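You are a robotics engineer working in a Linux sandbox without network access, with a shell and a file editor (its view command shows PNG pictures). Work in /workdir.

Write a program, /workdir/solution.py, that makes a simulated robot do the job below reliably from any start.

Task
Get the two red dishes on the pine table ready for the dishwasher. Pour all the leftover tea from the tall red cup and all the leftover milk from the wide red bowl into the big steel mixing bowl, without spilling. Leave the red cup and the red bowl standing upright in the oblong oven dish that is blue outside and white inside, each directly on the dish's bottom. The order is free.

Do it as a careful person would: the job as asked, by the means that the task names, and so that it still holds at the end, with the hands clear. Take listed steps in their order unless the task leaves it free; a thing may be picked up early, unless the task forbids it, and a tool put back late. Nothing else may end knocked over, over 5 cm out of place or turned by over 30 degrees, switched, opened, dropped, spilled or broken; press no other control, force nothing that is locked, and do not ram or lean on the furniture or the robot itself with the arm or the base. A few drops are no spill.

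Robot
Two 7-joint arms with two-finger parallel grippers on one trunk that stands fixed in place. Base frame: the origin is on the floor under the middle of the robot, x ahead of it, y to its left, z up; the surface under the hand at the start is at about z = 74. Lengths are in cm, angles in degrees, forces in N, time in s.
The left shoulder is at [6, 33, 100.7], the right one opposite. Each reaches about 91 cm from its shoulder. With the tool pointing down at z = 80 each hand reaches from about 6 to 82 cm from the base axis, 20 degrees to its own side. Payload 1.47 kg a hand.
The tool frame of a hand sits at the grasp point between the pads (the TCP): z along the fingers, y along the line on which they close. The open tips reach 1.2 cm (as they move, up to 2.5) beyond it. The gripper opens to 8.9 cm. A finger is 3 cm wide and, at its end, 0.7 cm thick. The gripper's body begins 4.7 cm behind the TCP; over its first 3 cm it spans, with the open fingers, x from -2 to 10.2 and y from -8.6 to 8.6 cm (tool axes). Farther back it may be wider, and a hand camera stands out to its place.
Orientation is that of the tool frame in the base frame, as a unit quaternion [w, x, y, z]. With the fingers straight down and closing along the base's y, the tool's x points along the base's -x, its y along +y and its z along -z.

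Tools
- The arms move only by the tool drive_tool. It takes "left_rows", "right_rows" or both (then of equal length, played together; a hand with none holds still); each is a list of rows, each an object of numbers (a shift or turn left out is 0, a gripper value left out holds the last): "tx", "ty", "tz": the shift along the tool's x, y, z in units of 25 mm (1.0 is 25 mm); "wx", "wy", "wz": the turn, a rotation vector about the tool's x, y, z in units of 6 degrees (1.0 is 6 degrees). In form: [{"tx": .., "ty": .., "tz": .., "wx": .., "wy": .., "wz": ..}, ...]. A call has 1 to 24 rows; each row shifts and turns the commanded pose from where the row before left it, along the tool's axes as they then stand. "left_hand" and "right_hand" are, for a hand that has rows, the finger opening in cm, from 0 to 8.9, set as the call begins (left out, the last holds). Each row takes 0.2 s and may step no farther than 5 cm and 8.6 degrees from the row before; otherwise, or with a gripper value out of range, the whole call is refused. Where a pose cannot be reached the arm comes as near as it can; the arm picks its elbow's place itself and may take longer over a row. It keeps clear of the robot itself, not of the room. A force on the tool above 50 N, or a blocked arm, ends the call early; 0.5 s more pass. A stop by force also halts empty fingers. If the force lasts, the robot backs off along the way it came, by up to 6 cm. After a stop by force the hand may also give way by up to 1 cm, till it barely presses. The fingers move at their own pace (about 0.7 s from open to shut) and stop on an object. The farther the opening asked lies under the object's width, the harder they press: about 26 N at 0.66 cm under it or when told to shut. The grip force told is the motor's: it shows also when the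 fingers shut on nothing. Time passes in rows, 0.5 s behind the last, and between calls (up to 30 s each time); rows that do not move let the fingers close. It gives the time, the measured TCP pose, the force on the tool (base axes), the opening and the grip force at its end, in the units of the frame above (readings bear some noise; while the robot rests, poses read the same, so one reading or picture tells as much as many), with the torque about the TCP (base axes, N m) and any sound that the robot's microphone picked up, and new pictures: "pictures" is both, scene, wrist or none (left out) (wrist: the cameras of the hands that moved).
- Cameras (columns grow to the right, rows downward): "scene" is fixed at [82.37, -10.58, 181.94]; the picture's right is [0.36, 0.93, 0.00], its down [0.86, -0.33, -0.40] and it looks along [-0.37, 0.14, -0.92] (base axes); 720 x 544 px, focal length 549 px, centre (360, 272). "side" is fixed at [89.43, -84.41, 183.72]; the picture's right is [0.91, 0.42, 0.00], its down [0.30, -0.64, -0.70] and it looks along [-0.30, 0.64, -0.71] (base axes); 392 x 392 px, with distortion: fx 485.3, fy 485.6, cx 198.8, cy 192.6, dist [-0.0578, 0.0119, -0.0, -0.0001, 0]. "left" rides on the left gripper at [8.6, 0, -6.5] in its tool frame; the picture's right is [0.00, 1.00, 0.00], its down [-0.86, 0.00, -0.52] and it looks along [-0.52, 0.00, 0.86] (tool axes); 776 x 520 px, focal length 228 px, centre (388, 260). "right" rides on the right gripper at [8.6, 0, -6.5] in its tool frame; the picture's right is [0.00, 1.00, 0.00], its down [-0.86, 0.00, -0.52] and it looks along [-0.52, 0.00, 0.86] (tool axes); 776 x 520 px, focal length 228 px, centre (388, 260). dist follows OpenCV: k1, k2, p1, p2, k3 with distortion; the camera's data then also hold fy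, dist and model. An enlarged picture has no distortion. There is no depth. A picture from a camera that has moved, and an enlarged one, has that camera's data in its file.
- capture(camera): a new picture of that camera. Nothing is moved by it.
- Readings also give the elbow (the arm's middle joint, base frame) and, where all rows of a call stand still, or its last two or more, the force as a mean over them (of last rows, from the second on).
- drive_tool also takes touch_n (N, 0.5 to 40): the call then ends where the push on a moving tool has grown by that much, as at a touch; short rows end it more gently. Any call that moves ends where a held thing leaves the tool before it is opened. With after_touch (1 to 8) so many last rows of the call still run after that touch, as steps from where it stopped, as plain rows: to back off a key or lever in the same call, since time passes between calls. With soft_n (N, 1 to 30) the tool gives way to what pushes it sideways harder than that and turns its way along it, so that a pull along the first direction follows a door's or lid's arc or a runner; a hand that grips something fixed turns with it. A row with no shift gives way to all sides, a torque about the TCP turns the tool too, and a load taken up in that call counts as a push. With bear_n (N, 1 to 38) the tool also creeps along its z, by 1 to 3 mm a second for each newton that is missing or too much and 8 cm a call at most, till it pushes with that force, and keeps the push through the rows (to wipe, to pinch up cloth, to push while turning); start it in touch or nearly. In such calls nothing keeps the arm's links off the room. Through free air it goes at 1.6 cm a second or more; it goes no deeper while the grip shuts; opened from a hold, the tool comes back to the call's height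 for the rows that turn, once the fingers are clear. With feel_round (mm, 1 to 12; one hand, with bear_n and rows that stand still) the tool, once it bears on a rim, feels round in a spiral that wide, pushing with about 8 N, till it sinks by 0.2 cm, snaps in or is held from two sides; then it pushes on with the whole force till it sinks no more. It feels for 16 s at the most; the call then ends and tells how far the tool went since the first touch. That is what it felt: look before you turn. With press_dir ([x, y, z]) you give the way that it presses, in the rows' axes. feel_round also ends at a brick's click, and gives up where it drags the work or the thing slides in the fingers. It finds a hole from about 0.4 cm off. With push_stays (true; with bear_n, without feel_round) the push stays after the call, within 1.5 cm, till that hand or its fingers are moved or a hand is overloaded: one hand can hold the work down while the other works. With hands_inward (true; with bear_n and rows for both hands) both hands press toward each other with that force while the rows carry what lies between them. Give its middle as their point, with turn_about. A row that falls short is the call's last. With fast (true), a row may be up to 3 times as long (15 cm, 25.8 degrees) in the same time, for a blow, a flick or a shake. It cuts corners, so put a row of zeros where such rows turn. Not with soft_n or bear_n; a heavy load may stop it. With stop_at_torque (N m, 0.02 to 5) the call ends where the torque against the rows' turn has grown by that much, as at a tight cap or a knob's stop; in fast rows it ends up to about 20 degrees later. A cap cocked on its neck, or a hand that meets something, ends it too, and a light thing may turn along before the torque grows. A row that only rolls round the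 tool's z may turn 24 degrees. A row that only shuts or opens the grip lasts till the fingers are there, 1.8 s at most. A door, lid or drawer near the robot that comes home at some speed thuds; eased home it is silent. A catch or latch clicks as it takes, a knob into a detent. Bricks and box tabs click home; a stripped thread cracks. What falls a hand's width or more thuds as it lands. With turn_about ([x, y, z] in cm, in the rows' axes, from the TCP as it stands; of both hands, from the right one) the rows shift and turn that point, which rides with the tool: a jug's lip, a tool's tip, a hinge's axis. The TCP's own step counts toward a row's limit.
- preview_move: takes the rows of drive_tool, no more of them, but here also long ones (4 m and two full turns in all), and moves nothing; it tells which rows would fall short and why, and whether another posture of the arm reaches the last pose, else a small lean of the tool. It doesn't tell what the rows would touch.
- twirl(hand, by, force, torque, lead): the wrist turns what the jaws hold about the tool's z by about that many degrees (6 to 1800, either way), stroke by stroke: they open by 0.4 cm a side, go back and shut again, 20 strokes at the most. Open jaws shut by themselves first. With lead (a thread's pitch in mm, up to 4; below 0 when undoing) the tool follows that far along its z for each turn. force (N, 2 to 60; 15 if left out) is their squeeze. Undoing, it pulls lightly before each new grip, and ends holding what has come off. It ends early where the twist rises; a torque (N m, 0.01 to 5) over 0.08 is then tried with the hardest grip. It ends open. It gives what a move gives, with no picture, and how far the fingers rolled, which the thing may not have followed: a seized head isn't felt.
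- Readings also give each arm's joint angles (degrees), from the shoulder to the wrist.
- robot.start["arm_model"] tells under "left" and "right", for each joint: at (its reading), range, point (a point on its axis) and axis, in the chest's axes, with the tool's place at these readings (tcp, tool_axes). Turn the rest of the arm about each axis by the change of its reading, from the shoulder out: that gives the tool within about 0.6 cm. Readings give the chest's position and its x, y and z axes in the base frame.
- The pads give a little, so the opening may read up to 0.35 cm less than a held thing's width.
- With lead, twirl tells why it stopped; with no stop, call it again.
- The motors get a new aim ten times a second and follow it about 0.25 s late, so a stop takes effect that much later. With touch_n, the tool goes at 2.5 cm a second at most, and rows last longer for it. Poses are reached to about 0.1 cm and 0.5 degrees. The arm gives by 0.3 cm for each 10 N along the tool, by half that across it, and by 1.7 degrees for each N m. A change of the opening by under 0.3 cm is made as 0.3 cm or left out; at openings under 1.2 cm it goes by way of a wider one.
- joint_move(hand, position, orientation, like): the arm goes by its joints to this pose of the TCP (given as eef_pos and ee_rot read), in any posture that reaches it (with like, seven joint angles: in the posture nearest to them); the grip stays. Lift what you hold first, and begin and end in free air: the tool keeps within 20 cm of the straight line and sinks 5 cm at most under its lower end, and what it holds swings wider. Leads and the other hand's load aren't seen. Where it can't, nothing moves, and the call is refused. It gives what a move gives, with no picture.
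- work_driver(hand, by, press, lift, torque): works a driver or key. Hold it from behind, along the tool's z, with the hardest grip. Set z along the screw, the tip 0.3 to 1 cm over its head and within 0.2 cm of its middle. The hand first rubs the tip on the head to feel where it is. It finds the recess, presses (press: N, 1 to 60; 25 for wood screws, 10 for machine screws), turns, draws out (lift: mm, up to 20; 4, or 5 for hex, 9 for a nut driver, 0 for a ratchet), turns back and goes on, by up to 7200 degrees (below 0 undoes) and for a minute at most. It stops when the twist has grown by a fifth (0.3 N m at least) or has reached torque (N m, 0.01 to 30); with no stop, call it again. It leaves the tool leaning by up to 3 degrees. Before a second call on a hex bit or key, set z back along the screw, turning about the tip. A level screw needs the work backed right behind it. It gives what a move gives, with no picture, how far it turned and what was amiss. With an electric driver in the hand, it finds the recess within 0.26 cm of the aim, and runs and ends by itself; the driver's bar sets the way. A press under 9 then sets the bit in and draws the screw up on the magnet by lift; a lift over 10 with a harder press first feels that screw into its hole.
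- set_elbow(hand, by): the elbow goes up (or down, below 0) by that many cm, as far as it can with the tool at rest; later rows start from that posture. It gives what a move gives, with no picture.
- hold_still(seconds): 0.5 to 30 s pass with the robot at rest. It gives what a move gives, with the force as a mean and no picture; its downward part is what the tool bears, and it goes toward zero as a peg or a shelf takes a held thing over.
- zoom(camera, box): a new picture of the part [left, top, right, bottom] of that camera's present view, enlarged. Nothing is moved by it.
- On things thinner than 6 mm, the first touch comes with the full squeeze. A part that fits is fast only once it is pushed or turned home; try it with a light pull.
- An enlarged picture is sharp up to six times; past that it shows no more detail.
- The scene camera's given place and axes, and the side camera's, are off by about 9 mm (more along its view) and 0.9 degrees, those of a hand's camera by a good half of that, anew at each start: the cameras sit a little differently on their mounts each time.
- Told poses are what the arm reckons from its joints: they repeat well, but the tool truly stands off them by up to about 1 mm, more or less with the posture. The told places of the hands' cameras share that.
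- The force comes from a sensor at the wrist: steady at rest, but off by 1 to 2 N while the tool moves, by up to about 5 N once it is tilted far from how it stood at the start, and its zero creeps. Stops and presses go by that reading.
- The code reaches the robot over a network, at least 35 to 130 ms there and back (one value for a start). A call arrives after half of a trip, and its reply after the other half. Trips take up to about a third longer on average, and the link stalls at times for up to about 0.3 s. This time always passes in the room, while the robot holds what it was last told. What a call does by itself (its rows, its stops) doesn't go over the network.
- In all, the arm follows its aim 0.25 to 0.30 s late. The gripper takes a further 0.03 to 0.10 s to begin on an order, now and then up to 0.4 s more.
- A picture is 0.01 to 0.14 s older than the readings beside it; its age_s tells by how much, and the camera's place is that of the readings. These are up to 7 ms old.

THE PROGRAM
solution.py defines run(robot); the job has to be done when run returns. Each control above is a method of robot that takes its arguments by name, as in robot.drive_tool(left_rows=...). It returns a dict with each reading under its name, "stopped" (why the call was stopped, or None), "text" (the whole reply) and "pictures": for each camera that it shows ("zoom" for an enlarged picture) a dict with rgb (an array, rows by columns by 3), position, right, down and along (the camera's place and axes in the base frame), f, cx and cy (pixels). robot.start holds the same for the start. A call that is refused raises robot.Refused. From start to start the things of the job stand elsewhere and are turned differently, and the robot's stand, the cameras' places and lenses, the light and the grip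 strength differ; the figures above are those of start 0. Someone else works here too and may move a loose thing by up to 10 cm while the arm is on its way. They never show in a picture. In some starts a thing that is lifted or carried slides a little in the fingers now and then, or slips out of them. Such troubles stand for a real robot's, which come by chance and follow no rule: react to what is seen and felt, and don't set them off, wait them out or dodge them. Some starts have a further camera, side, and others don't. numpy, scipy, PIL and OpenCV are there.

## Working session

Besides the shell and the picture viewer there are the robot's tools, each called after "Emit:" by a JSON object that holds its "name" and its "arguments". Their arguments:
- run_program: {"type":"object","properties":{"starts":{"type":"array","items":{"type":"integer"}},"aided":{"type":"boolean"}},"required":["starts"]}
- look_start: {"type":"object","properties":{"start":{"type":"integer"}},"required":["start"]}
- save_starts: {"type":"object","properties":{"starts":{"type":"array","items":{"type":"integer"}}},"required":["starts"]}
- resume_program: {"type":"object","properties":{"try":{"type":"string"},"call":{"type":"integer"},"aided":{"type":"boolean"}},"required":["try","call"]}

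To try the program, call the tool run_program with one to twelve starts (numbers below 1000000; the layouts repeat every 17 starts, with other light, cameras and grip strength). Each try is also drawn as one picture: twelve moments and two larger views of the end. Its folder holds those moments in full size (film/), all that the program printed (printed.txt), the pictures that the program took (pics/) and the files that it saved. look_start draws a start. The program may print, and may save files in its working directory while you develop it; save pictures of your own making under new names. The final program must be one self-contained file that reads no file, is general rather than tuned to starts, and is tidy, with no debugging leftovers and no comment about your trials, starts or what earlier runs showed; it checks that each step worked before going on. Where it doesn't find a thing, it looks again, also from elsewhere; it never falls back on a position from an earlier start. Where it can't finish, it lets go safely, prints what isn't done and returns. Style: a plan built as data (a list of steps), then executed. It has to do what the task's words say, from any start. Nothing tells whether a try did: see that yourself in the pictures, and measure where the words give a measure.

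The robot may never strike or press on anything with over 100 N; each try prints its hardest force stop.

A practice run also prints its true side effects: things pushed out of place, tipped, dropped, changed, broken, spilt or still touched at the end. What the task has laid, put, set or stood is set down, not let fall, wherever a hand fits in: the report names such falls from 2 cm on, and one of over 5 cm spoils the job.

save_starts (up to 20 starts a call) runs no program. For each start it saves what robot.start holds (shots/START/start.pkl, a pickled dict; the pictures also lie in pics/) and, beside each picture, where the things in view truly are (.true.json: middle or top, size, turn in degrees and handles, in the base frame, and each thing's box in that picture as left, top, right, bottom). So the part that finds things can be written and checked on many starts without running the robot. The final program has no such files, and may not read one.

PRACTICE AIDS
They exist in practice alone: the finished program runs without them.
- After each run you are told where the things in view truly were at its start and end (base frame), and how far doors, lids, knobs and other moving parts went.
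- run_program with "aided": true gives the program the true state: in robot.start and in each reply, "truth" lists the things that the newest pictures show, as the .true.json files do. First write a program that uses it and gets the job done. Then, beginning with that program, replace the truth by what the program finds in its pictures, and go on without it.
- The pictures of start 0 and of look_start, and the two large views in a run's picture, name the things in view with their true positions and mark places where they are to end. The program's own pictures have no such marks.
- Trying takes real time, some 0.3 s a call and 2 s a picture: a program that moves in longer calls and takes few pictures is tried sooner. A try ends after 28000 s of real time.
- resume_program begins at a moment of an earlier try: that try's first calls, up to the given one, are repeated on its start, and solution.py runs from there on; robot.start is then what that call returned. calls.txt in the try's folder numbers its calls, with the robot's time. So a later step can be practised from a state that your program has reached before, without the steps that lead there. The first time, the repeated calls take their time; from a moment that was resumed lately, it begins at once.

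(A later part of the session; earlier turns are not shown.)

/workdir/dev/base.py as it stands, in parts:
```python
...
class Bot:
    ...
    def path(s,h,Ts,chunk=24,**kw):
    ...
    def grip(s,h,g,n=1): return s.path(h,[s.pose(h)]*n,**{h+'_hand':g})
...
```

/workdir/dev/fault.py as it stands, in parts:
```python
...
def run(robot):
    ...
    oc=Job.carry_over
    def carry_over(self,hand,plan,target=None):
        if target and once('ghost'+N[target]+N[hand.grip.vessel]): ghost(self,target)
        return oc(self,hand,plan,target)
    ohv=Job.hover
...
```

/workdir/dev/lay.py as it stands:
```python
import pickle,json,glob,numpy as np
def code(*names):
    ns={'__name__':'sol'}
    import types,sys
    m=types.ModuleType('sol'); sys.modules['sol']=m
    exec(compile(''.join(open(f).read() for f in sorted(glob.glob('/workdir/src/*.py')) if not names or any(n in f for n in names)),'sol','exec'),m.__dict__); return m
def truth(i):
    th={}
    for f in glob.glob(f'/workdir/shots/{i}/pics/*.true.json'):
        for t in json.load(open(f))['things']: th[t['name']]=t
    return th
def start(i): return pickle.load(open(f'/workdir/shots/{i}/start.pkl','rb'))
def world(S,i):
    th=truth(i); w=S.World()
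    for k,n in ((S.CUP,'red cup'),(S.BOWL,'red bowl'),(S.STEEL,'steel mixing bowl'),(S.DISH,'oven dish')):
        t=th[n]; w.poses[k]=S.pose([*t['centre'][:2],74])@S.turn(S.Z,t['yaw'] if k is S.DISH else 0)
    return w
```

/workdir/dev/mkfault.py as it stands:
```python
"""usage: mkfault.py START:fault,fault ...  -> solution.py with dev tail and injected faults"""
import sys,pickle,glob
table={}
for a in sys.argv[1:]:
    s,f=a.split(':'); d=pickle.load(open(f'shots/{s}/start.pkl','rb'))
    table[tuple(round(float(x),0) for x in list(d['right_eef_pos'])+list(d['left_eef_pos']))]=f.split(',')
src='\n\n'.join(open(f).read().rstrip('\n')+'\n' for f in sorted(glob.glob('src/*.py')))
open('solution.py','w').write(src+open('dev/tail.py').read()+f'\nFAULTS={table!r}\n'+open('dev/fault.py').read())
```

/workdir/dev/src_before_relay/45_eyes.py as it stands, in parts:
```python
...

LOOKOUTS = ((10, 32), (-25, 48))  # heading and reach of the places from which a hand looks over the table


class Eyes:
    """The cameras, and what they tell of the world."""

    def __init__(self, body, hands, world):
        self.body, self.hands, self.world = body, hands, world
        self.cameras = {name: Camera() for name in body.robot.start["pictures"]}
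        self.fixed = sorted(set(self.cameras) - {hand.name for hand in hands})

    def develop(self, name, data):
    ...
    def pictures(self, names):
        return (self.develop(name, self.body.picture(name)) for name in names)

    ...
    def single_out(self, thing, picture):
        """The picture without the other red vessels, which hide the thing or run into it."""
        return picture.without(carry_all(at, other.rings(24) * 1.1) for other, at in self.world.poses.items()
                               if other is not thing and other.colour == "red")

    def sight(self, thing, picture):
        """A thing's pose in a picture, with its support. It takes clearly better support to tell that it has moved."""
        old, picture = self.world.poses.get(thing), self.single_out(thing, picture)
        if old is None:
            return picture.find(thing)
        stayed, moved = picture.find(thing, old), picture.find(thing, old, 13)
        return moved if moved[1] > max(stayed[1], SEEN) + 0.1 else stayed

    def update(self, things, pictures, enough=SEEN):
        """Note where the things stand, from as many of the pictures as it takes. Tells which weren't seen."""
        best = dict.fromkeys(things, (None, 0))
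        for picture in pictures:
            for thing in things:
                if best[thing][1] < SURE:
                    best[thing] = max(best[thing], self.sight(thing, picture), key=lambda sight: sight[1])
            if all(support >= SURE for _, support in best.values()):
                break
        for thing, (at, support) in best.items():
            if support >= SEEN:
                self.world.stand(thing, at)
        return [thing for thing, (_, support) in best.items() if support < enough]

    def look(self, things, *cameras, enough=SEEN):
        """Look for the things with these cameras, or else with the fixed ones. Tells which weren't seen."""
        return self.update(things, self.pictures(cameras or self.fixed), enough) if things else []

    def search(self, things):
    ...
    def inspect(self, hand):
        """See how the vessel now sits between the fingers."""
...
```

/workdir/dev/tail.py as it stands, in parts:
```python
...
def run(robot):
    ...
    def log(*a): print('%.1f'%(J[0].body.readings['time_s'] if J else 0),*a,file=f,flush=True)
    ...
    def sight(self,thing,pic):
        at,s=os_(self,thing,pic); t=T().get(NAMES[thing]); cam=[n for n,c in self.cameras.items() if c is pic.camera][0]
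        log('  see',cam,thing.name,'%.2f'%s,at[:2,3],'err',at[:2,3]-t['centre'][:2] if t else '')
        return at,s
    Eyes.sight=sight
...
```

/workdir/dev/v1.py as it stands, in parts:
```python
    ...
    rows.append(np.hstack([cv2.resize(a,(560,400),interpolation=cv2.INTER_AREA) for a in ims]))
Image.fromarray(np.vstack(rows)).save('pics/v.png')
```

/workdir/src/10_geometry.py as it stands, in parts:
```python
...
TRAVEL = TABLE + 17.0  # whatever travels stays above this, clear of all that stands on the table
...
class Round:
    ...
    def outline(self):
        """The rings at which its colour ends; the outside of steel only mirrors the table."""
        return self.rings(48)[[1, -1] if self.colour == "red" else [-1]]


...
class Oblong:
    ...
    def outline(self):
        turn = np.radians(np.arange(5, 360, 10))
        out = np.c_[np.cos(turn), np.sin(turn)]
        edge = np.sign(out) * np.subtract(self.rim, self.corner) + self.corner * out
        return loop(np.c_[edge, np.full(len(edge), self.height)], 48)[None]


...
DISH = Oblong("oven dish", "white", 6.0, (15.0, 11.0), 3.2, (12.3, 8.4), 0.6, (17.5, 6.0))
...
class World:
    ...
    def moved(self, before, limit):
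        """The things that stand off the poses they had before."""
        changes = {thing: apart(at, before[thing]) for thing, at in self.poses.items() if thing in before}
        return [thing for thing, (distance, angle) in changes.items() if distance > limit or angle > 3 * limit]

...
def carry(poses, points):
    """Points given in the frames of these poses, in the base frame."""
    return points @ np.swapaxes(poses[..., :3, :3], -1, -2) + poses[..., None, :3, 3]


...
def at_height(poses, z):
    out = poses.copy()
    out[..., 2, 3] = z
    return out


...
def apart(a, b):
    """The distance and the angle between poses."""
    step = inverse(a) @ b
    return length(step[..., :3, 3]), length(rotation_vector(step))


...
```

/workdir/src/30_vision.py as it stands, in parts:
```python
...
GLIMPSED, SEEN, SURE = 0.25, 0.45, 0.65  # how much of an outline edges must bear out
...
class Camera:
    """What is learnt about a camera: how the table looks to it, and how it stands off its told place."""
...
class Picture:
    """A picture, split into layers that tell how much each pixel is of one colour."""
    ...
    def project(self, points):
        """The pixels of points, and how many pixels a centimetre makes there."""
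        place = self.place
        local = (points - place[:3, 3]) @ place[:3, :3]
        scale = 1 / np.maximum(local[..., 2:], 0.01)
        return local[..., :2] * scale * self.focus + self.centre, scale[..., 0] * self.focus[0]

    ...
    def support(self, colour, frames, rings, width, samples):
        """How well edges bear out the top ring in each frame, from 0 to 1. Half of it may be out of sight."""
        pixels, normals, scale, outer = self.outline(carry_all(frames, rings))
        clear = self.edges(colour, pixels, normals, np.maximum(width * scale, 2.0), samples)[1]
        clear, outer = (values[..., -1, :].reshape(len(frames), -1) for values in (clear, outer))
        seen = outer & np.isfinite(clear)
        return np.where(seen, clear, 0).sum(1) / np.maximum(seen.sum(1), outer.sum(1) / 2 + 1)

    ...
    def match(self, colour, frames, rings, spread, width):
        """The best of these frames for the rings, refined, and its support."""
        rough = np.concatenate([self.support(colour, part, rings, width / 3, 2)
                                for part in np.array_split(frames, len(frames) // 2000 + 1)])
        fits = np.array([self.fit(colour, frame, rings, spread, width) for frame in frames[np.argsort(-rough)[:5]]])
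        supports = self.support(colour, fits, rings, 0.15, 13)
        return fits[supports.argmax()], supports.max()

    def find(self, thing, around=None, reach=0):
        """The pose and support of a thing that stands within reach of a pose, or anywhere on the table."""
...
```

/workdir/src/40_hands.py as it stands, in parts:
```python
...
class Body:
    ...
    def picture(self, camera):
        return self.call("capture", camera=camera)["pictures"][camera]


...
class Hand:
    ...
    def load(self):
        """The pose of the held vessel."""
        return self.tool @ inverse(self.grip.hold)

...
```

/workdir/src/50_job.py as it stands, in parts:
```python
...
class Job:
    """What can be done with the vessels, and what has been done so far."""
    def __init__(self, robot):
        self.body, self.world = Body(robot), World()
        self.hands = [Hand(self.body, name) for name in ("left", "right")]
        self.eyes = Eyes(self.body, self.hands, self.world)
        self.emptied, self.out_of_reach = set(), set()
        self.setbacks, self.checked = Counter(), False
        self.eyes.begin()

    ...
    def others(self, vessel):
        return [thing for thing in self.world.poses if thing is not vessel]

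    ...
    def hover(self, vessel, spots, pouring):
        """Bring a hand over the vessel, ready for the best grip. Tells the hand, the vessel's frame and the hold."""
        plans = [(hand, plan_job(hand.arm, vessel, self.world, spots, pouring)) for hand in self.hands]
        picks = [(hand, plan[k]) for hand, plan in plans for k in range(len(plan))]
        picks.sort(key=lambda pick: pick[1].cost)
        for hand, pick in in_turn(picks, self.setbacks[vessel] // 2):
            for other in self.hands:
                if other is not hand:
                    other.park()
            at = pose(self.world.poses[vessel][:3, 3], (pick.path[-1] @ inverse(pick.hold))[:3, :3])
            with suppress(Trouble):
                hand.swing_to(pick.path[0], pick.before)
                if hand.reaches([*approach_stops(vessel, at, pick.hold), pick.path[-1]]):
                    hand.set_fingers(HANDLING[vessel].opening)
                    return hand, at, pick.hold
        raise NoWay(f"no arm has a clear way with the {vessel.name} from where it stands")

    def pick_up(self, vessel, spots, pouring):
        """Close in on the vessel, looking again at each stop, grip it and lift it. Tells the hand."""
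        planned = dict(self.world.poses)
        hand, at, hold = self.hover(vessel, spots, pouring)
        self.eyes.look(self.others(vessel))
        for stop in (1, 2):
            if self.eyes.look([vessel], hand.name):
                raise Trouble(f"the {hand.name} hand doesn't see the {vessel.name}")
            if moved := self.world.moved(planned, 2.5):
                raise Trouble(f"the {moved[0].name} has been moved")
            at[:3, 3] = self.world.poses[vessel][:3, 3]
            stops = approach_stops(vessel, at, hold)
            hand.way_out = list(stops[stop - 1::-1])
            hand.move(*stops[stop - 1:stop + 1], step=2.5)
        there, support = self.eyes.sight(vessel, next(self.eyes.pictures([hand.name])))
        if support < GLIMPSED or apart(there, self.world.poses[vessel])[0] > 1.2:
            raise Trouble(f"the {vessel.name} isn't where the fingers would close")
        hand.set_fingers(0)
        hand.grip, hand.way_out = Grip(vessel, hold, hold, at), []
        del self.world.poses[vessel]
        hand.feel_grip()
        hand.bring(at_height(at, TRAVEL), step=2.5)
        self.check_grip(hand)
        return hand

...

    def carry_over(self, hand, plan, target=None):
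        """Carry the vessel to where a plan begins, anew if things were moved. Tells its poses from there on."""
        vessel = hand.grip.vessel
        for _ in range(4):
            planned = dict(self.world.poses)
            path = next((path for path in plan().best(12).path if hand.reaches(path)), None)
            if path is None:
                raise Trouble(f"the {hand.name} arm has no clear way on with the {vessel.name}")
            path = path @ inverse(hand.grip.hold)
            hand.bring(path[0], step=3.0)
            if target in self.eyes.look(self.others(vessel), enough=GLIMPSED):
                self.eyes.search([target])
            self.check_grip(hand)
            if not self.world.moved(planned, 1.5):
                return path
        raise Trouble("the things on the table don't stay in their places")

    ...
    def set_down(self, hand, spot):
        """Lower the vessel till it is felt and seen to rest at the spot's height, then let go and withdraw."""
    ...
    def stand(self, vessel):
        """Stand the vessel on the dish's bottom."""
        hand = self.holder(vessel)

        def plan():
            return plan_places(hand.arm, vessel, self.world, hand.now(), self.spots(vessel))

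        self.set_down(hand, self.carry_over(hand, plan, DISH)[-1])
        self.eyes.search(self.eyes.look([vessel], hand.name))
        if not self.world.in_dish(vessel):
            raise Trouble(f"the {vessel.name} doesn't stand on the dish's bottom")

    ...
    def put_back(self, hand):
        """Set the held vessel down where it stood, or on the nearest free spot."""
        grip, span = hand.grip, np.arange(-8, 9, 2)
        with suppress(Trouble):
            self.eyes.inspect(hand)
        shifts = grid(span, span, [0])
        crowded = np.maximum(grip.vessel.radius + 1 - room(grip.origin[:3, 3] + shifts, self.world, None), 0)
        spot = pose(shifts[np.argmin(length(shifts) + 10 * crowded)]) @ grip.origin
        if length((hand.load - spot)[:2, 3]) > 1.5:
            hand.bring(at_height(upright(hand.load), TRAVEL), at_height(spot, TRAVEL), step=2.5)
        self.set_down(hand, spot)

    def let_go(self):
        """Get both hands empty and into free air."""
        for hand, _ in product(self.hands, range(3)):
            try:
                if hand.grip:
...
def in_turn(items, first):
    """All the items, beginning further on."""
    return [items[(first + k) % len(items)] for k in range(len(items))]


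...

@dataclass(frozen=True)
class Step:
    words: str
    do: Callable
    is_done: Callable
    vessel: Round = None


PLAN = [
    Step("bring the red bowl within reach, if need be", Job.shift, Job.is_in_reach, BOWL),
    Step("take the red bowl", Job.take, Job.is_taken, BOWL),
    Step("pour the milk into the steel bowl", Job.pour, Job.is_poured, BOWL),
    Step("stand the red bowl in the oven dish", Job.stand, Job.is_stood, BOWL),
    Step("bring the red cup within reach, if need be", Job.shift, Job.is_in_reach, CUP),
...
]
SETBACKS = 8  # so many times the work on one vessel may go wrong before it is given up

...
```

```bash
cd /workdir && grep "oven dish\|plan right\|changed by" runs/015_start8/log.txt | cut -c1-100 | head -60; echo; grep -c "changed by" runs/015_start8/log.txt; grep "red cup" runs/015_start9/log.txt | grep see | cut -c1-100 | tail -22
```

```text
0.0   see scene oven dish 0.71 [34.2 14.8] err [ 0.1 -0.5]
0.0   see scene oven dish 0.71 [34.2 14.8] err [ 0.1 -0.5]
0.0 plan right red bowl [1.3 1.3 1.3 1.3] pitch 62
19.9   see scene oven dish 0.61 [34.4 14.2] err [ 0.3 -1.1]
19.9   see side oven dish 0.56 [34.6 15.8] err [0.5 0.5]
34.0   see scene oven dish 0.65 [34.4 14.2] err [ 0.3 -1.1]
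45.8 drive l [58.5 -2.6 81. ] F [ 0.3  0.5 -0.1] gap 0.6 stopped in row 17 (left hand): the force on
51.4   see scene oven dish 0.55 [34.2 14.9] err [ 0.1 -0.4]
51.4   see side oven dish 0.56 [34.6 15.8] err [0.5 0.5]
51.4 plan right red bowl [3.3 3.3 3.4 3.4] pitch 62
68.0   see scene oven dish 0.61 [34.2 14.9] err [ 0.1 -0.4]
68.0   see side oven dish 0.48 [34.5 15.8] err [0.4 0.5]
84.0   see scene oven dish 0.63 [34.2 14.9] err [ 0.1 -0.4]
84.0   see side oven dish -0.01 [34.2 14.9] err [ 0.1 -0.4]
122.3   see scene oven dish 0.80 [34.2 14.9] err [ 0.1 -0.4]
133.3 drive r [35.4 16.8 82. ] F [0.4 0.5 0.4] gap 0.6 stopped in row 14 (right hand): the force on 
138.4   see scene oven dish 0.67 [34.2 14.9] err [ 0.1 -0.4]
138.4 plan right red cup [4.4 4.4 4.5 4.5] pitch 22
152.3   see scene oven dish 0.63 [34.2 14.9] err [ 0.1 -0.4]
152.3   see side oven dish 0.38 [34.5 15.7] err [0.4 0.4]
169.8   see scene oven dish 0.60 [34.2 14.9] err [ 0.1 -0.4]
169.8   see side oven dish 0.28 [34.9 15. ] err [ 0.8 -0.3]
201.6   see scene oven dish 0.54 [34.2 14.9] err [ 0.1 -0.4]
201.6   see side oven dish 0.11 [34.4 15.9] err [0.3 0.6]
212.9 drive r [36.3  6.9 84.5] F [1.  0.6 0. ] gap 6.76 stopped in row 15 (right hand): the force on
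221.7   see scene oven dish 0.57 [34.2 14.9] err [ 0.1 -0.4]
221.7   see side oven dish 0.57 [29.5 14.7] err [-4.6 -0.6]
221.7   see scene oven dish 0.57 [34.2 14.9] err [ 0.1 -0.4]
221.7   see side oven dish 0.58 [29.5 14.6] err [-4.6 -0.7]
221.7 plan right red cup [1.1 1.2 1.2 1.2] pitch 22
231.4   see scene oven dish 0.02 [29.6 14. ] err [-4.5 -1.3]
231.4   see side oven dish 0.00 [29.5 14.6] err [-4.6 -0.7]
244.3   see scene oven dish 0.63 [34.3 14.2] err [ 0.2 -1.1]
244.3   see side oven dish 0.57 [34.5 15.8] err [0.4 0.5]
247.3   see scene oven dish 0.50 [34.2 14.9] err [ 0.1 -0.4]
247.3   see side oven dish 0.19 [34.5 15.8] err [0.4 0.5]
258.2 drive r [38.6  7.5 84.3] F [1.  0.4 0.5] gap 6.92 stopped in row 12 (right hand): the force on
267.1   see scene oven dish 0.56 [34.1 14.9] err [ 0.  -0.4]
267.1   see side oven dish 0.61 [29.5 15.1] err [-4.6 -0.2]
267.1   see scene oven dish 0.56 [34.2 14.9] err [ 0.1 -0.4]
267.1   see side oven dish 0.60 [29.5 14.8] err [-4.6 -0.5]
267.1 plan right red cup [1.2 1.2 1.3 1.3] pitch 22
278.5   see scene oven dish 0.55 [34.1 14.9] err [ 0.  -0.4]
278.5   see side oven dish 0.00 [29.5 14.8] err [-4.6 -0.5]
282.8   see scene oven dish 0.56 [34.2 14.9] err [ 0.1 -0.4]
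282.8   see side oven dish 0.61 [29.5 15.1] err [-4.6 -0.2]
282.8   see scene oven dish 0.56 [34.2 14.9] err [ 0.1 -0.4]
282.8   see side oven dish 0.60 [29.5 14.7] err [-4.6 -0.6]
282.8 plan right red cup [1.2 1.2 1.3 1.3] pitch 22
292.1   see scene oven dish 0.04 [29.4 14.4] err [-4.7 -0.9]
292.1   see side oven dish 0.00 [29.5 14.7] err [-4.6 -0.6]
304.4   see scene oven dish 0.56 [34.2 14.9] err [ 0.1 -0.4]
304.4   see side oven dish 0.09 [29.5 14.6] err [-4.6 -0.7]
306.9   see scene oven dish 0.50 [34.2 14.9] err [ 0.1 -0.4]
306.9   see side oven dish 0.38 [34.7 15.8] err [0.6 0.5]
317.6 drive r [38.6  8.1 84.2] F [1.  0.1 0.2] gap 6.76 stopped in row 12 (right hand): the force on
326.6   see scene oven dish 0.56 [34.1 14.9] err [ 0.  -0.4]
326.6   see side oven dish 0.62 [29.5 15.2] err [-4.6 -0.1]
326.6   see scene oven dish 0.57 [34.2 14.9] err [ 0.1 -0.4]
326.6   see side oven dish 0.61 [29.5 14.8] err [-4.6 -0.5]

39
0.0   see scene red cup 0.95 [ 39.5 -38.7] err [0.4 0. ]
22.7   see scene red cup 0.95 [ 39.5 -38.7] err [0.4 0. ]
37.7   see scene red cup 0.95 [ 39.5 -38.7] err [0.4 0. ]
66.2   see scene red cup 0.95 [ 39.5 -38.7] err [0.4 0. ]
82.2   see scene red cup 0.95 [ 39.5 -38.7] err [0.4 0. ]
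114.6   see scene red cup 0.96 [ 39.5 -38.7] err [0.4 0. ]
131.5   see scene red cup 0.96 [ 39.5 -38.7] err [0.4 0. ]
143.9   see right red cup 0.90 [ 39.2 -38.7] err [0.1 0. ]
147.6   see right red cup 0.91 [ 39.2 -38.9] err [ 0.1 -0.2]
149.7   see right red cup 0.88 [ 39.2 -38.7] err [ 0.1 -0. ]
175.7   see scene red cup 0.31 [39.4  6.3] err [0.5 0.2]
175.7   see side red cup 0.59 [46.5 -6.1] err [  7.6 -12.2]
192.2   see right red cup 0.57 [39.   6.2] err [0.1 0.1]
192.2   see scene red cup 0.62 [39.3  6.1] err [0.4 0. ]
192.2   see side red cup 0.96 [39.3  5.6] err [ 0.4 -0.5]
201.8   see right red cup 0.90 [38.8  6.2] err [-0.1  0.1]
205.6   see right red cup 0.86 [38.8  6.1] err [-0.1  0. ]
207.8   see right red cup 0.87 [38.9  6. ] err [ 0.  -0.1]
267.5   see right red cup 0.95 [ 37.5 -12.9] err [0.  0.2]
271.3   see scene red cup 0.86 [ 37.7 -13.1] err [ 0.2 -0. ]
```

View /workdir/runs/015_start8/film.png

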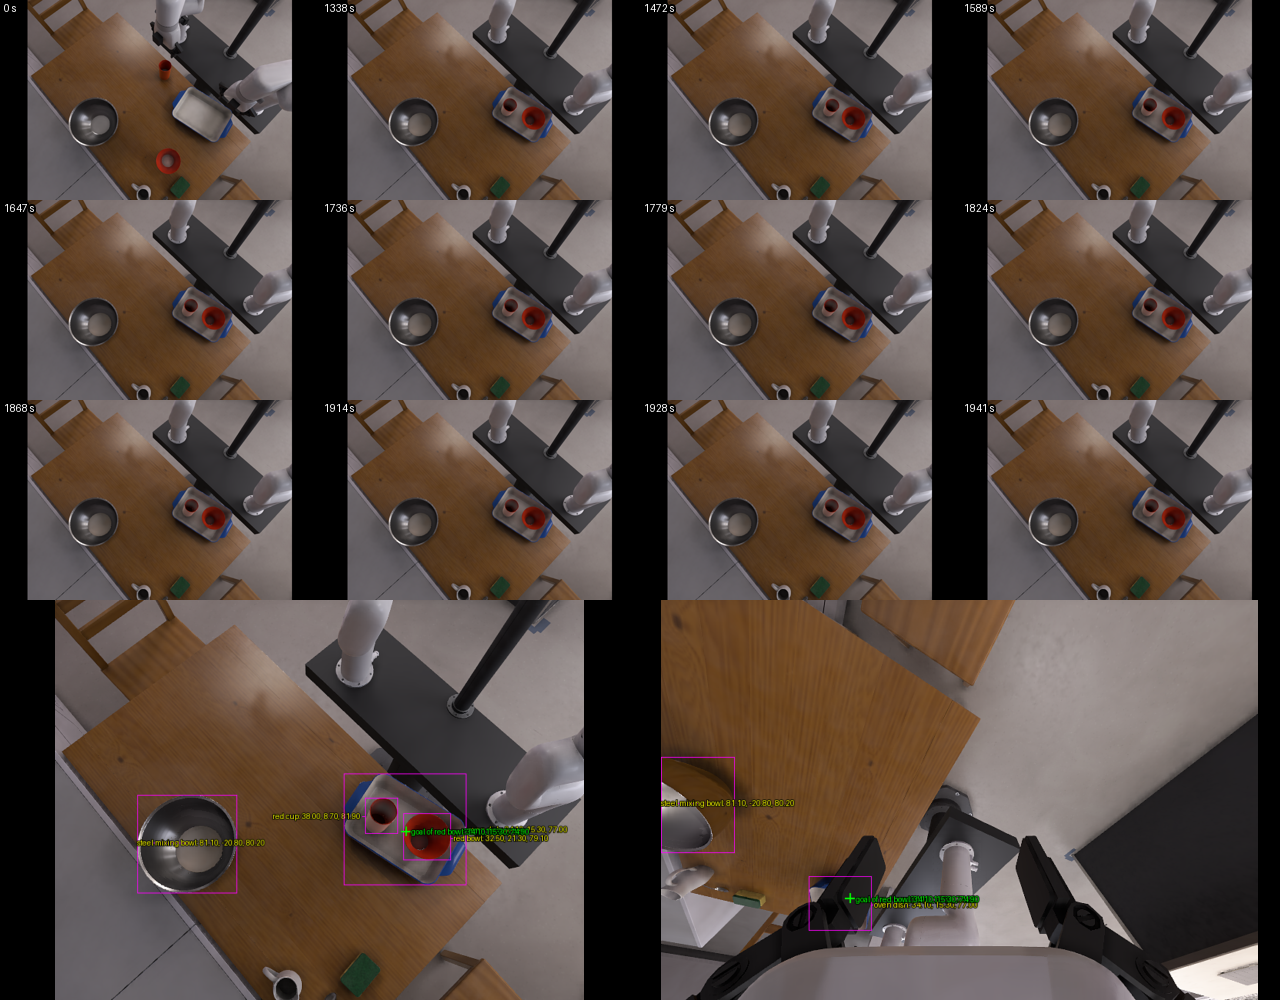

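```bash
cd /workdir && cat > dev/v8.py <<'EOF'
import sys,glob,json,re,cv2; sys.path.insert(0,'dev')
from lay import *
from PIL import Image
S=code(); d='runs/015_start8'; w=world(S,8); rows=[]
for cam in('scene','side'):
    fs=sorted(glob.glob(d+f'/pics/*_{cam}.json'),key=lambda f:int(f.split('/')[-1].split('_')[0])); C=S.Camera()
    for f in (fs[0],fs[-1]):
        j=json.load(open(f)); j['rgb']=np.array(Image.open(f[:-4]+'png').convert('RGB')); p=S.Picture(C,j)
        c=p.project(w.poses[S.DISH][:3,3]+[0,0,6])[0].astype(int); R=100 if cam=='scene' else 75
        ims=[cv2.resize(np.ascontiguousarray(cv2.copyMakeBorder(i,R,R,R,R,0)[c[1]:c[1]+2*R,c[0]:c[0]+2*R]),(400,400)) for i in (j['rgb'],np.dstack([p.layers['white']*255]*2+[np.maximum(p.layers['white'],p.layers['blue'])*255]).astype(np.uint8))]
        for reach,col in((0,(0,255,0)),(13,(255,0,0))):
            at,s=p.find(S.DISH,w.poses[S.DISH],reach); print(cam,reach,round(s,2),at[:2,3].round(1))
            for q in (p.project(S.carry(at,S.DISH.outline[0]))[0]-c+R)*200/R: cv2.circle(ims[1],tuple(map(int,q)),2,col,-1)
        rows.append(np.hstack(ims))
Image.fromarray(np.vstack([np.hstack(rows[:2]),np.hstack(rows[2:])])).save('pics/v.png')
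EOF
python dev/v8.py
```

```text
scene 0 0.65 [34.7 14.4]
scene 13 0.66 [34.7 14.4]
scene 0 0.57 [34.6 14.5]
scene 13 0.57 [34.6 14.5]
side 0 0.36 [33.5 15.3]
side 13 0.44 [28.4 14.9]
side 0 0.3 [33.4 15.6]
side 13 0.31 [33.4 15.6]
```

View /workdir/pics/v.png

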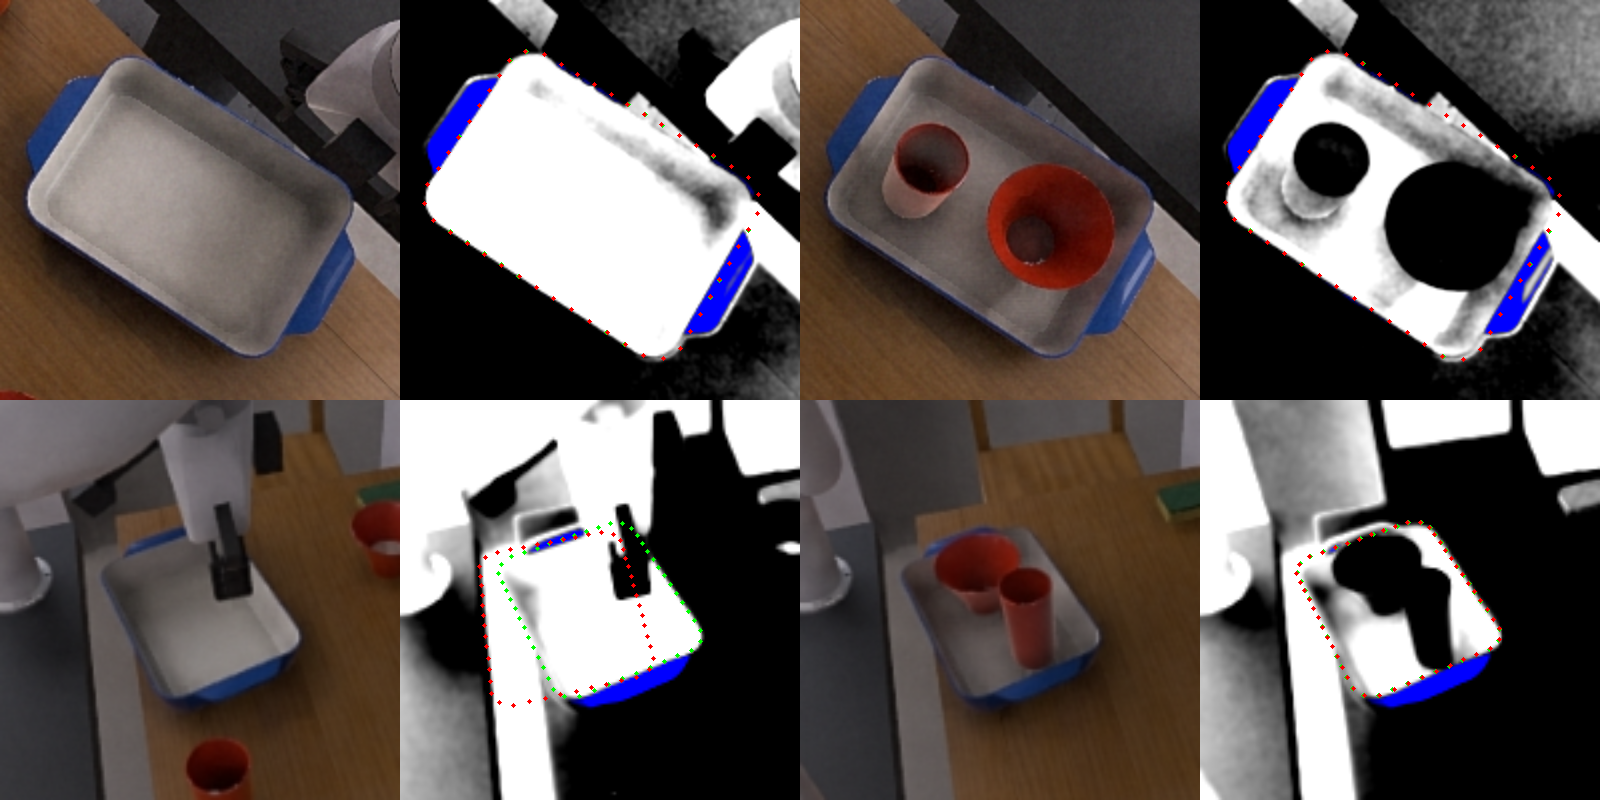

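```bash
cd /workdir && python - <<'EOF'
def sub(f,a,b):
    s=open(f).read(); assert s.count(a)==1,(f,a,s.count(a)); open(f,'w').write(s.replace(a,b))
f='src/45_eyes.py'
sub(f,'''        """A thing's pose in a picture, with its support. It takes clearly better support to tell that it has moved."""
''','''        """A thing's pose in a picture, with its support; that counts for less where the thing would have moved."""
''')
sub(f,'''        stayed, moved = picture.find(thing, old), picture.find(thing, old, 13)
        return moved if moved[1] > max(stayed[1], SEEN) + 0.1 else stayed
''','''        stayed, (at, support) = picture.find(thing, old), picture.find(thing, old, 13)
        return stayed if stayed[1] >= support - DOUBT else (at, support - DOUBT)
''')
sub(f,'''looks over the table
''','''looks over the table
DOUBT = 0.2                       # so much more support it takes to believe that a thing has been moved
''')
f='src/50_job.py'
sub(f,'''            if target in self.eyes.look(self.others(vessel), enough=GLIMPSED):''','''            if target in self.eyes.look(self.others(vessel), enough=enough):''')
sub(f,'''    def carry_over(self, hand, plan, target=None):
        """Carry the vessel to where a plan begins, anew if things were moved. Tells its poses from there on."""''',
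'''    def carry_over(self, hand, plan, target=None, enough=SEEN):
        """Carry the vessel to where a plan begins, anew if things were moved. Tells its poses from there on.

        The target has to be seen again from there, well enough.
        """''')
sub(f,'self.carry_over(hand, plan, DISH)[-1]','self.carry_over(hand, plan, DISH, GLIMPSED)[-1]')
sub(f,'self.setbacks, self.checked = Counter(), False','self.approaches, self.checked = Counter(), False')
sub(f,'''        for hand, pick in in_turn(picks, self.setbacks[vessel] // 2):
''','''        self.approaches[vessel] += 1
        for hand, pick in in_turn(picks, (self.approaches[vessel] - 1) // 2):
''')
s=open(f).read()
s=s[:s.index('SETBACKS = 8')]+'''TRIES = 8


def next_step(job, tries):
    """The first step that isn't done. A vessel is given up once one of its steps has used up its tries."""
    given_up = set()
    for step in PLAN:
        if step.vessel not in given_up and not step.is_done(job, step.vessel):
            if tries[step] < TRIES:
                return step
            given_up.add(step.vessel)
    return None


def run(robot):
    """Always do the first step that isn't done, so that whatever comes undone is done again."""
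    job, tries = Job(robot), Counter()
    try:
        while step := next_step(job, tries):
            tries[step] += 1
            try:
                step.do(job, step.vessel)
            except Trouble as trouble:
                print(f"{step.words}: {trouble}")
                job.let_go()
                if any(hand.grip for hand in job.hands):
                    break
    finally:
        job.let_go()
        undone = [step.words for step in PLAN if not step.is_done(job, step.vessel)]
        print("not done: " + "; ".join(undone) if undone else "all done")
'''
open(f,'w').write(s)
sub('dev/fault.py','''    def carry_over(self,hand,plan,target=None):''','''    def carry_over(self,hand,plan,target=None,*a):''')
sub('dev/fault.py','oc(self,hand,plan,target)','oc(self,hand,plan,target,*a)')
EOF
python - <<'EOF'
import re,glob,numpy as np,collections
# support of steel and dish at the looks made while carrying (best over fixed cameras)
B=collections.defaultdict(list)
for d in sorted(glob.glob('/workdir/runs/01[0-4]_*')):
    by=collections.defaultdict(float)
    for l in open(d+'/log.txt'):
        m=re.match(r'(\S+) +see (scene|side) (\w+ \w+) ([-\d.]+)',l)
        if m: by[m[1],m[3]]=max(by[m[1],m[3]],float(m[4]))
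    for (t,n),s in by.items(): B[n].append(s)
for n,v in B.items(): print(n,len(v),np.percentile(v,[0,1,3,10,25,50,90]).round(2))
EOF
cd /workdir; python dev/mkfault.py 8:nowaybowl 9:nowaybowl,nowaycup 25:ghoststeelbowl,ghostdishbowl,ghoststeelcup,ghostdishcup 15:noside,ghoststeelbowl,ghostdishbowl,ghoststeelcup,ghostdishcup 28:ghoststeelbowl,ghostdishbowl,ghoststeelcup,ghostdishcup 20:noside,ghostbowl,ghostcup,ghoststeelbowl,ghostdishbowl,ghoststeelcup,ghostdishcup 24:ghostbowl,ghostcup,ghoststeelbowl,ghostdishbowl,ghoststeelcup,ghostdishcup
```

```text
steel bowl 471 [0.55 0.62 0.65 0.69 0.74 0.84 0.95]
oven dish 523 [0.38 0.45 0.54 0.59 0.67 0.74 0.88]
red bowl 292 [0.   0.   0.56 0.66 0.72 0.79 0.93]
red cup 344 [0.   0.7  0.73 0.87 0.91 0.93 0.95]
```

Emit:
{"name": "run_program", "arguments": {"starts": [8,9,25,15,28,20,24], "aided": true}}

```text
start 8: the program ran to its end; ended at 208 s after 120 calls; force stops 0; side effects: none; picture: runs/016_start8/film.png
truly, at the start (base frame, cm): red cup middle [32.3, -17.7, 81.3], turned -41.0 degrees; steel mixing bowl middle [81.1, -20.8, 80.2], turned -178.0 degrees; oven dish middle [34.1, 15.3, 77.0], turned 103.0 degrees; red bowl middle [66.0, 20.7, 78.5], turned -4.0 degrees
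truly, at the end (base frame, cm): red cup middle [35.9, 8.0, 81.9], turned -45.0 degrees; steel mixing bowl middle [81.1, -20.8, 80.2], turned -178.0 degrees; oven dish middle [34.1, 15.3, 77.0], turned 103.0 degrees; red bowl middle [32.5, 21.2, 79.1], turned 26.0 degrees
faults ['nowaybowl']
take the red bowl: injected
all done

start 9: the program ran to its end; ended at 240 s after 134 calls; force stops 0; side effects: none; picture: runs/016_start9/film.png
truly, at the start (base frame, cm): red cup middle [39.1, -38.7, 81.3], turned 150.0 degrees; steel mixing bowl middle [78.4, -20.8, 80.2], turned 173.0 degrees; oven dish middle [44.9, -15.6, 77.0], turned 1.0 degrees; red bowl middle [44.6, 16.1, 78.5], turned 87.0 degrees
truly, at the end (base frame, cm): red cup middle [37.4, -13.2, 81.9], turned 145.0 degrees; steel mixing bowl middle [78.4, -20.8, 80.2], turned 173.0 degrees; oven dish middle [44.9, -15.6, 77.0], turned 1.0 degrees; red bowl middle [51.4, -15.5, 79.1], turned 64.0 degrees
faults ['nowaybowl', 'nowaycup']
take the red bowl: injected
take the red cup: injected
all done

start 25: the program ran to its end; ended at 243 s after 140 calls; force stops 0; side effects: none; picture: runs/016_start25/film.png
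truly, at the start (base frame, cm): red cup middle [32.3, -17.7, 81.3], turned -41.0 degrees; steel mixing bowl middle [81.1, -20.8, 80.2], turned -178.0 degrees; oven dish middle [34.1, 15.3, 77.0], turned 103.0 degrees; red bowl middle [66.0, 20.7, 78.5], turned -4.0 degrees
truly, at the end (base frame, cm): red cup middle [35.6, 7.9, 81.9], turned -41.0 degrees; steel mixing bowl middle [81.1, -20.8, 80.2], turned -178.0 degrees; oven dish middle [34.1, 15.3, 77.0], turned 103.0 degrees; red bowl middle [32.2, 21.3, 79.1], turned 77.0 degrees
faults ['ghostdishbowl', 'ghostdishcup', 'ghoststeelbowl', 'ghoststeelcup']
pour the tea into the steel bowl: can't see the steel bowl
all done

start 15: the program ran to its end; ended at 217 s after 130 calls; force stops 0; side effects: none; picture: runs/016_start15/film.png
truly, at the start (base frame, cm): red cup middle [49.0, -30.3, 81.3], turned -64.0 degrees; steel mixing bowl middle [66.5, -9.1, 80.2], turned 87.0 degrees; oven dish middle [29.5, -12.7, 77.0], turned 83.0 degrees; red bowl middle [65.5, 15.5, 78.5], turned 91.0 degrees
truly, at the end (base frame, cm): red cup middle [31.0, -20.0, 81.9], turned -36.0 degrees; steel mixing bowl middle [66.5, -9.1, 80.2], turned 87.0 degrees; oven dish middle [29.5, -12.7, 77.0], turned 83.0 degrees; red bowl middle [30.5, -6.2, 79.1], turned -7.0 degrees
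faults ['ghostdishbowl', 'ghostdishcup', 'ghoststeelbowl', 'ghoststeelcup', 'noside']
stand the red cup in the oven dish: the red cup didn't come to rest
all done

start 28: the program ran to its end; ended at 212 s after 139 calls; force stops 0; side effects: none; picture: runs/016_start28/film.png
truly, at the start (base frame, cm): red cup middle [75.7, -33.2, 81.3], turned 110.0 degrees; steel mixing bowl middle [81.3, -11.7, 80.2], turned 4.0 degrees; oven dish middle [43.2, -4.4, 77.0], turned -82.0 degrees; red bowl middle [64.4, 29.0, 78.5], turned 118.0 degrees
truly, at the end (base frame, cm): red cup middle [44.0, -11.7, 81.9], turned 159.0 degrees; steel mixing bowl middle [81.3, -11.7, 80.2], turned 4.0 degrees; oven dish middle [43.2, -4.4, 77.0], turned -82.0 degrees; red bowl middle [42.0, 1.8, 79.1], turned 85.0 degrees
faults ['ghostdishbowl', 'ghostdishcup', 'ghoststeelbowl', 'ghoststeelcup']
stand the red cup in the oven dish: the red cup didn't come to rest
all done

start 20: the program ran to its end; ended at 348 s after 204 calls; force stops 0; side effects: none; picture: runs/016_start20/film.png
truly, at the start (base frame, cm): red cup middle [34.1, -40.5, 81.3], turned 22.0 degrees; steel mixing bowl middle [71.5, -26.6, 80.2], turned -74.0 degrees; oven dish middle [34.5, 7.9, 77.0], turned 161.0 degrees; red bowl middle [63.2, 0.8, 78.5], turned 91.0 degrees
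truly, at the end (base frame, cm): red cup middle [26.9, 8.2, 81.9], turned 27.0 degrees; steel mixing bowl middle [71.5, -26.6, 80.2], turned -74.0 degrees; oven dish middle [34.5, 7.9, 77.0], turned 161.0 degrees; red bowl middle [41.2, 6.1, 79.1], turned 83.0 degrees
faults ['ghostbowl', 'ghostcup', 'ghostdishbowl', 'ghostdishcup', 'ghoststeelbowl', 'ghoststeelcup', 'noside']
take the red bowl: the red bowl has been moved
pour the milk into the steel bowl: can't see the steel bowl
stand the red bowl in the oven dish: the red bowl didn't come to rest
take the red cup: the red cup has been moved
pour the tea into the steel bowl: can't see the steel bowl
all done

start 24: the program ran to its end; ended at 215 s after 167 calls; force stops 0; side effects: red cup is still touched; picture: runs/016_start24/film.png
truly, at the start (base frame, cm): red cup middle [50.1, -16.7, 81.3], turned -104.0 degrees; steel mixing bowl middle [77.4, -23.9, 80.2], turned -106.0 degrees; oven dish middle [32.1, -8.5, 77.0], turned 88.0 degrees; red bowl middle [62.7, 5.9, 78.5], turned 178.0 degrees
truly, at the end (base frame, cm): red cup middle [44.1, -16.9, 87.3], turned -105.0 degrees; steel mixing bowl middle [77.4, -23.9, 80.2], turned -106.0 degrees; oven dish middle [32.1, -8.5, 77.0], turned 88.0 degrees; red bowl middle [32.0, -1.9, 79.1], turned -115.0 degrees
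faults ['ghostbowl', 'ghostcup', 'ghostdishbowl', 'ghostdishcup', 'ghoststeelbowl', 'ghoststeelcup']
take the red bowl: the red bowl has been moved
take the red cup: the red cup has been moved
stand the red cup in the oven dish: the red cup didn't come to rest
while letting go: the red cup didn't come to rest
while letting go: the red cup didn't come to rest
while letting go: the red cup didn't come to rest
while letting go: the red cup didn't come to rest
while letting go: the red cup didn't come to rest
while letting go: the red cup didn't come to rest
not done: take the red bowl; stand the red bowl in the oven dish; stand the red cup in the oven dish; take the hands away and check the end
```

```bash
cd /workdir && for s in 25 15 28 20 24; do echo == $s; grep "see.*\(dish\|steel\)" runs/016_start$s/log.txt | python -c "
import sys,re,math,itertools
R=[]
for l in sys.stdin:
    m=re.match(r'(\S+) +see (\w+) (\w+) \w+ ([-\d.]+) \[.*?\] err *(?:\[(.*?)\])?',l); e=math.hypot(*map(float,m[5].split())) if m[5] else -1
    R.append((m[1],m[3],m[2],float(m[4]),e))
for k,g in itertools.groupby(sorted(R,key=lambda r:(float(r[0]),r[1])),key=lambda r:r[:2]):
    g=list(g)
    if any(r[4]>2 for r in g) or max(r[3] for r in g)<.5: print(*k,' '.join(f'{r[2][:2]}{r[3]}/{r[4]:.0f}' for r in g))
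"; done
```

```text
== 25
40.2 steel sc0.47/0 si0.36/0
128.4 steel sc0.44/0 si0.26/1 sc0.44/0 si0.26/1 le0.38/1 ri-0.02/9 sc0.44/0 si0.26/1
132.9 steel le0.0/9
138.3 steel le0.0/9
220.6 oven sc0.51/0 si0.11/15
== 15
147.2 oven sc0.44/0
== 28
109.0 oven sc0.41/0 si0.04/0
111.9 oven sc0.32/0 si0.07/0
139.1 oven sc-0.02/9 si0.35/1
== 20
30.0 oven sc0.47/1
44.3 steel sc0.44/1 sc0.44/1 le0.27/1 ri0.16/0 sc0.44/1
47.5 steel le0.0/9
52.1 steel le0.0/9
75.1 oven sc0.48/1
133.1 oven sc0.34/0
164.0 oven sc0.27/1 le0.39/1 ri0.49/1
236.7 steel sc0.41/0 sc0.41/0 le0.22/1 ri0.02/10 sc0.4/1
239.6 steel le0.0/10
245.6 steel le0.0/10
== 24
165.9 oven sc0.33/0 si0.06/9
```

```bash
cd /workdir && python - <<'EOF'
def sub(f,a,b):
    s=open(f).read(); assert s.count(a)==1,(f,a,s.count(a)); open(f,'w').write(s.replace(a,b))
f='src/45_eyes.py'
s=open(f).read()
a=s.index('    def sight('); b=s.index('    def look(')
s=s[:a]+'''    def sight(self, thing, picture):
        """Where a picture shows a thing: in its old place, near it, or anywhere if it has none."""
        old, picture = self.world.poses.get(thing), self.single_out(thing, picture)
        if old is None:
            return Sight(*picture.find(thing))
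        stayed, moved = Sight(*picture.find(thing, old)), Sight(*picture.find(thing, old, 13), DOUBT)
        return max(stayed, moved, key=Sight.trust)

    def update(self, things, pictures, enough=SEEN):
        """Note where the things stand, from as many of the pictures as it takes. Tells which weren't seen.

        With enough trust, a glimpse of a thing in its old place also counts as seeing it.
        """
        best = dict.fromkeys(things, Sight(None, 0))
        for picture in pictures:
            for thing in things:
                if best[thing].trust() < SURE:
                    best[thing] = max(best[thing], self.sight(thing, picture), key=Sight.trust)
            if all(sight.trust() >= SURE for sight in best.values()):
                break
        for thing, sight in best.items():
            if sight.support >= SEEN:
                self.world.stand(thing, sight.at)
        return [thing for thing, sight in best.items() if sight.support < SEEN and sight.trust() < enough]

'''+s[b:]
open(f,'w').write(s)
sub(f,'''class Eyes:''','''@dataclass
class Sight:
    """A pose found in a picture, and how well the picture bears it out."""
    at: np.ndarray
    support: float
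    doubt: float = 0.0

    def trust(self):
        return self.support - self.doubt


class Eyes:''')
f='src/50_job.py'
sub(f,'''        there, support = self.eyes.sight(vessel, next(self.eyes.pictures([hand.name])))
        if support < GLIMPSED or apart(there, self.world.poses[vessel])[0] > 1.2:''','''        sight = self.eyes.sight(vessel, next(self.eyes.pictures([hand.name])))
        if sight.support < GLIMPSED or apart(sight.at, self.world.poses[vessel])[0] > 1.2:''')
sub(f,'''        with suppress(Trouble):
            self.eyes.inspect(hand)
        shifts''','''        with suppress(Trouble):
            self.eyes.look(self.others(grip.vessel))
            self.eyes.inspect(hand)
        shifts''')
sub(f,'''at_height(spot, TRAVEL), step=2.5)
        self.set_down(hand, spot)
''','''at_height(spot, TRAVEL), step=2.5)
        try:
            self.set_down(hand, spot)
        except Trouble:
            self.world.clutter.append((*spot[:2, 3], 1.0))
            raise
''')
sub('dev/tail.py',"at,s=os_(self,thing,pic);","o=os_(self,thing,pic); at,s=o.at,o.support;")
sub('dev/tail.py',"if t else '')\n        return at,s","if t else '','MOVED' if o.doubt else '')\n        return o")
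EOF
cat > dev/g.py <<'EOF'
import sys,re,math,itertools
for d in sys.argv[1:]:
  R=[]
  for l in open(d+'/log.txt'):
    m=re.match(r'(\S+) +see (\w+) (\w+ \w+) ([-\d.]+) \[.*?\] err *(?:\[(.*?)\])?',l)
    if m: R.append((m[1],m[3],m[2],float(m[4]),math.hypot(*map(float,m[5].split())) if m[5] else -1,'MOVED' in l))
  for k,g in itertools.groupby(sorted(R,key=lambda r:(float(r[0]),r[1])),key=lambda r:r[:2]):
    g=list(g)
    if any((r[4]>2 or r[5]) and r[3]>.4 for r in g): print(d[9:],*k,' '.join(f'{r[2][:2]}{r[3]}/{r[4]:.0f}'+'M'*r[5] for r in g))
EOF
python dev/mkfault.py 8:nowaybowl 25:ghoststeelbowl,ghostdishbowl,ghoststeelcup,ghostdishcup 15:noside,ghoststeelbowl,ghostdishbowl,ghoststeelcup,ghostdishcup 28:ghoststeelbowl,ghostdishbowl,ghoststeelcup,ghostdishcup 20:noside,ghostbowl,ghostcup,ghoststeelbowl,ghostdishbowl,ghoststeelcup,ghostdishcup 24:ghostbowl,ghostcup,ghoststeelbowl,ghostdishbowl,ghoststeelcup,ghostdishcup 26:noside,ghoststeelbowl,ghostdishbowl,ghoststeelcup,ghostdishcup 31:noside,ghoststeelbowl,ghostdishbowl,ghoststeelcup,ghostdishcup
```

```text
(no output)
```

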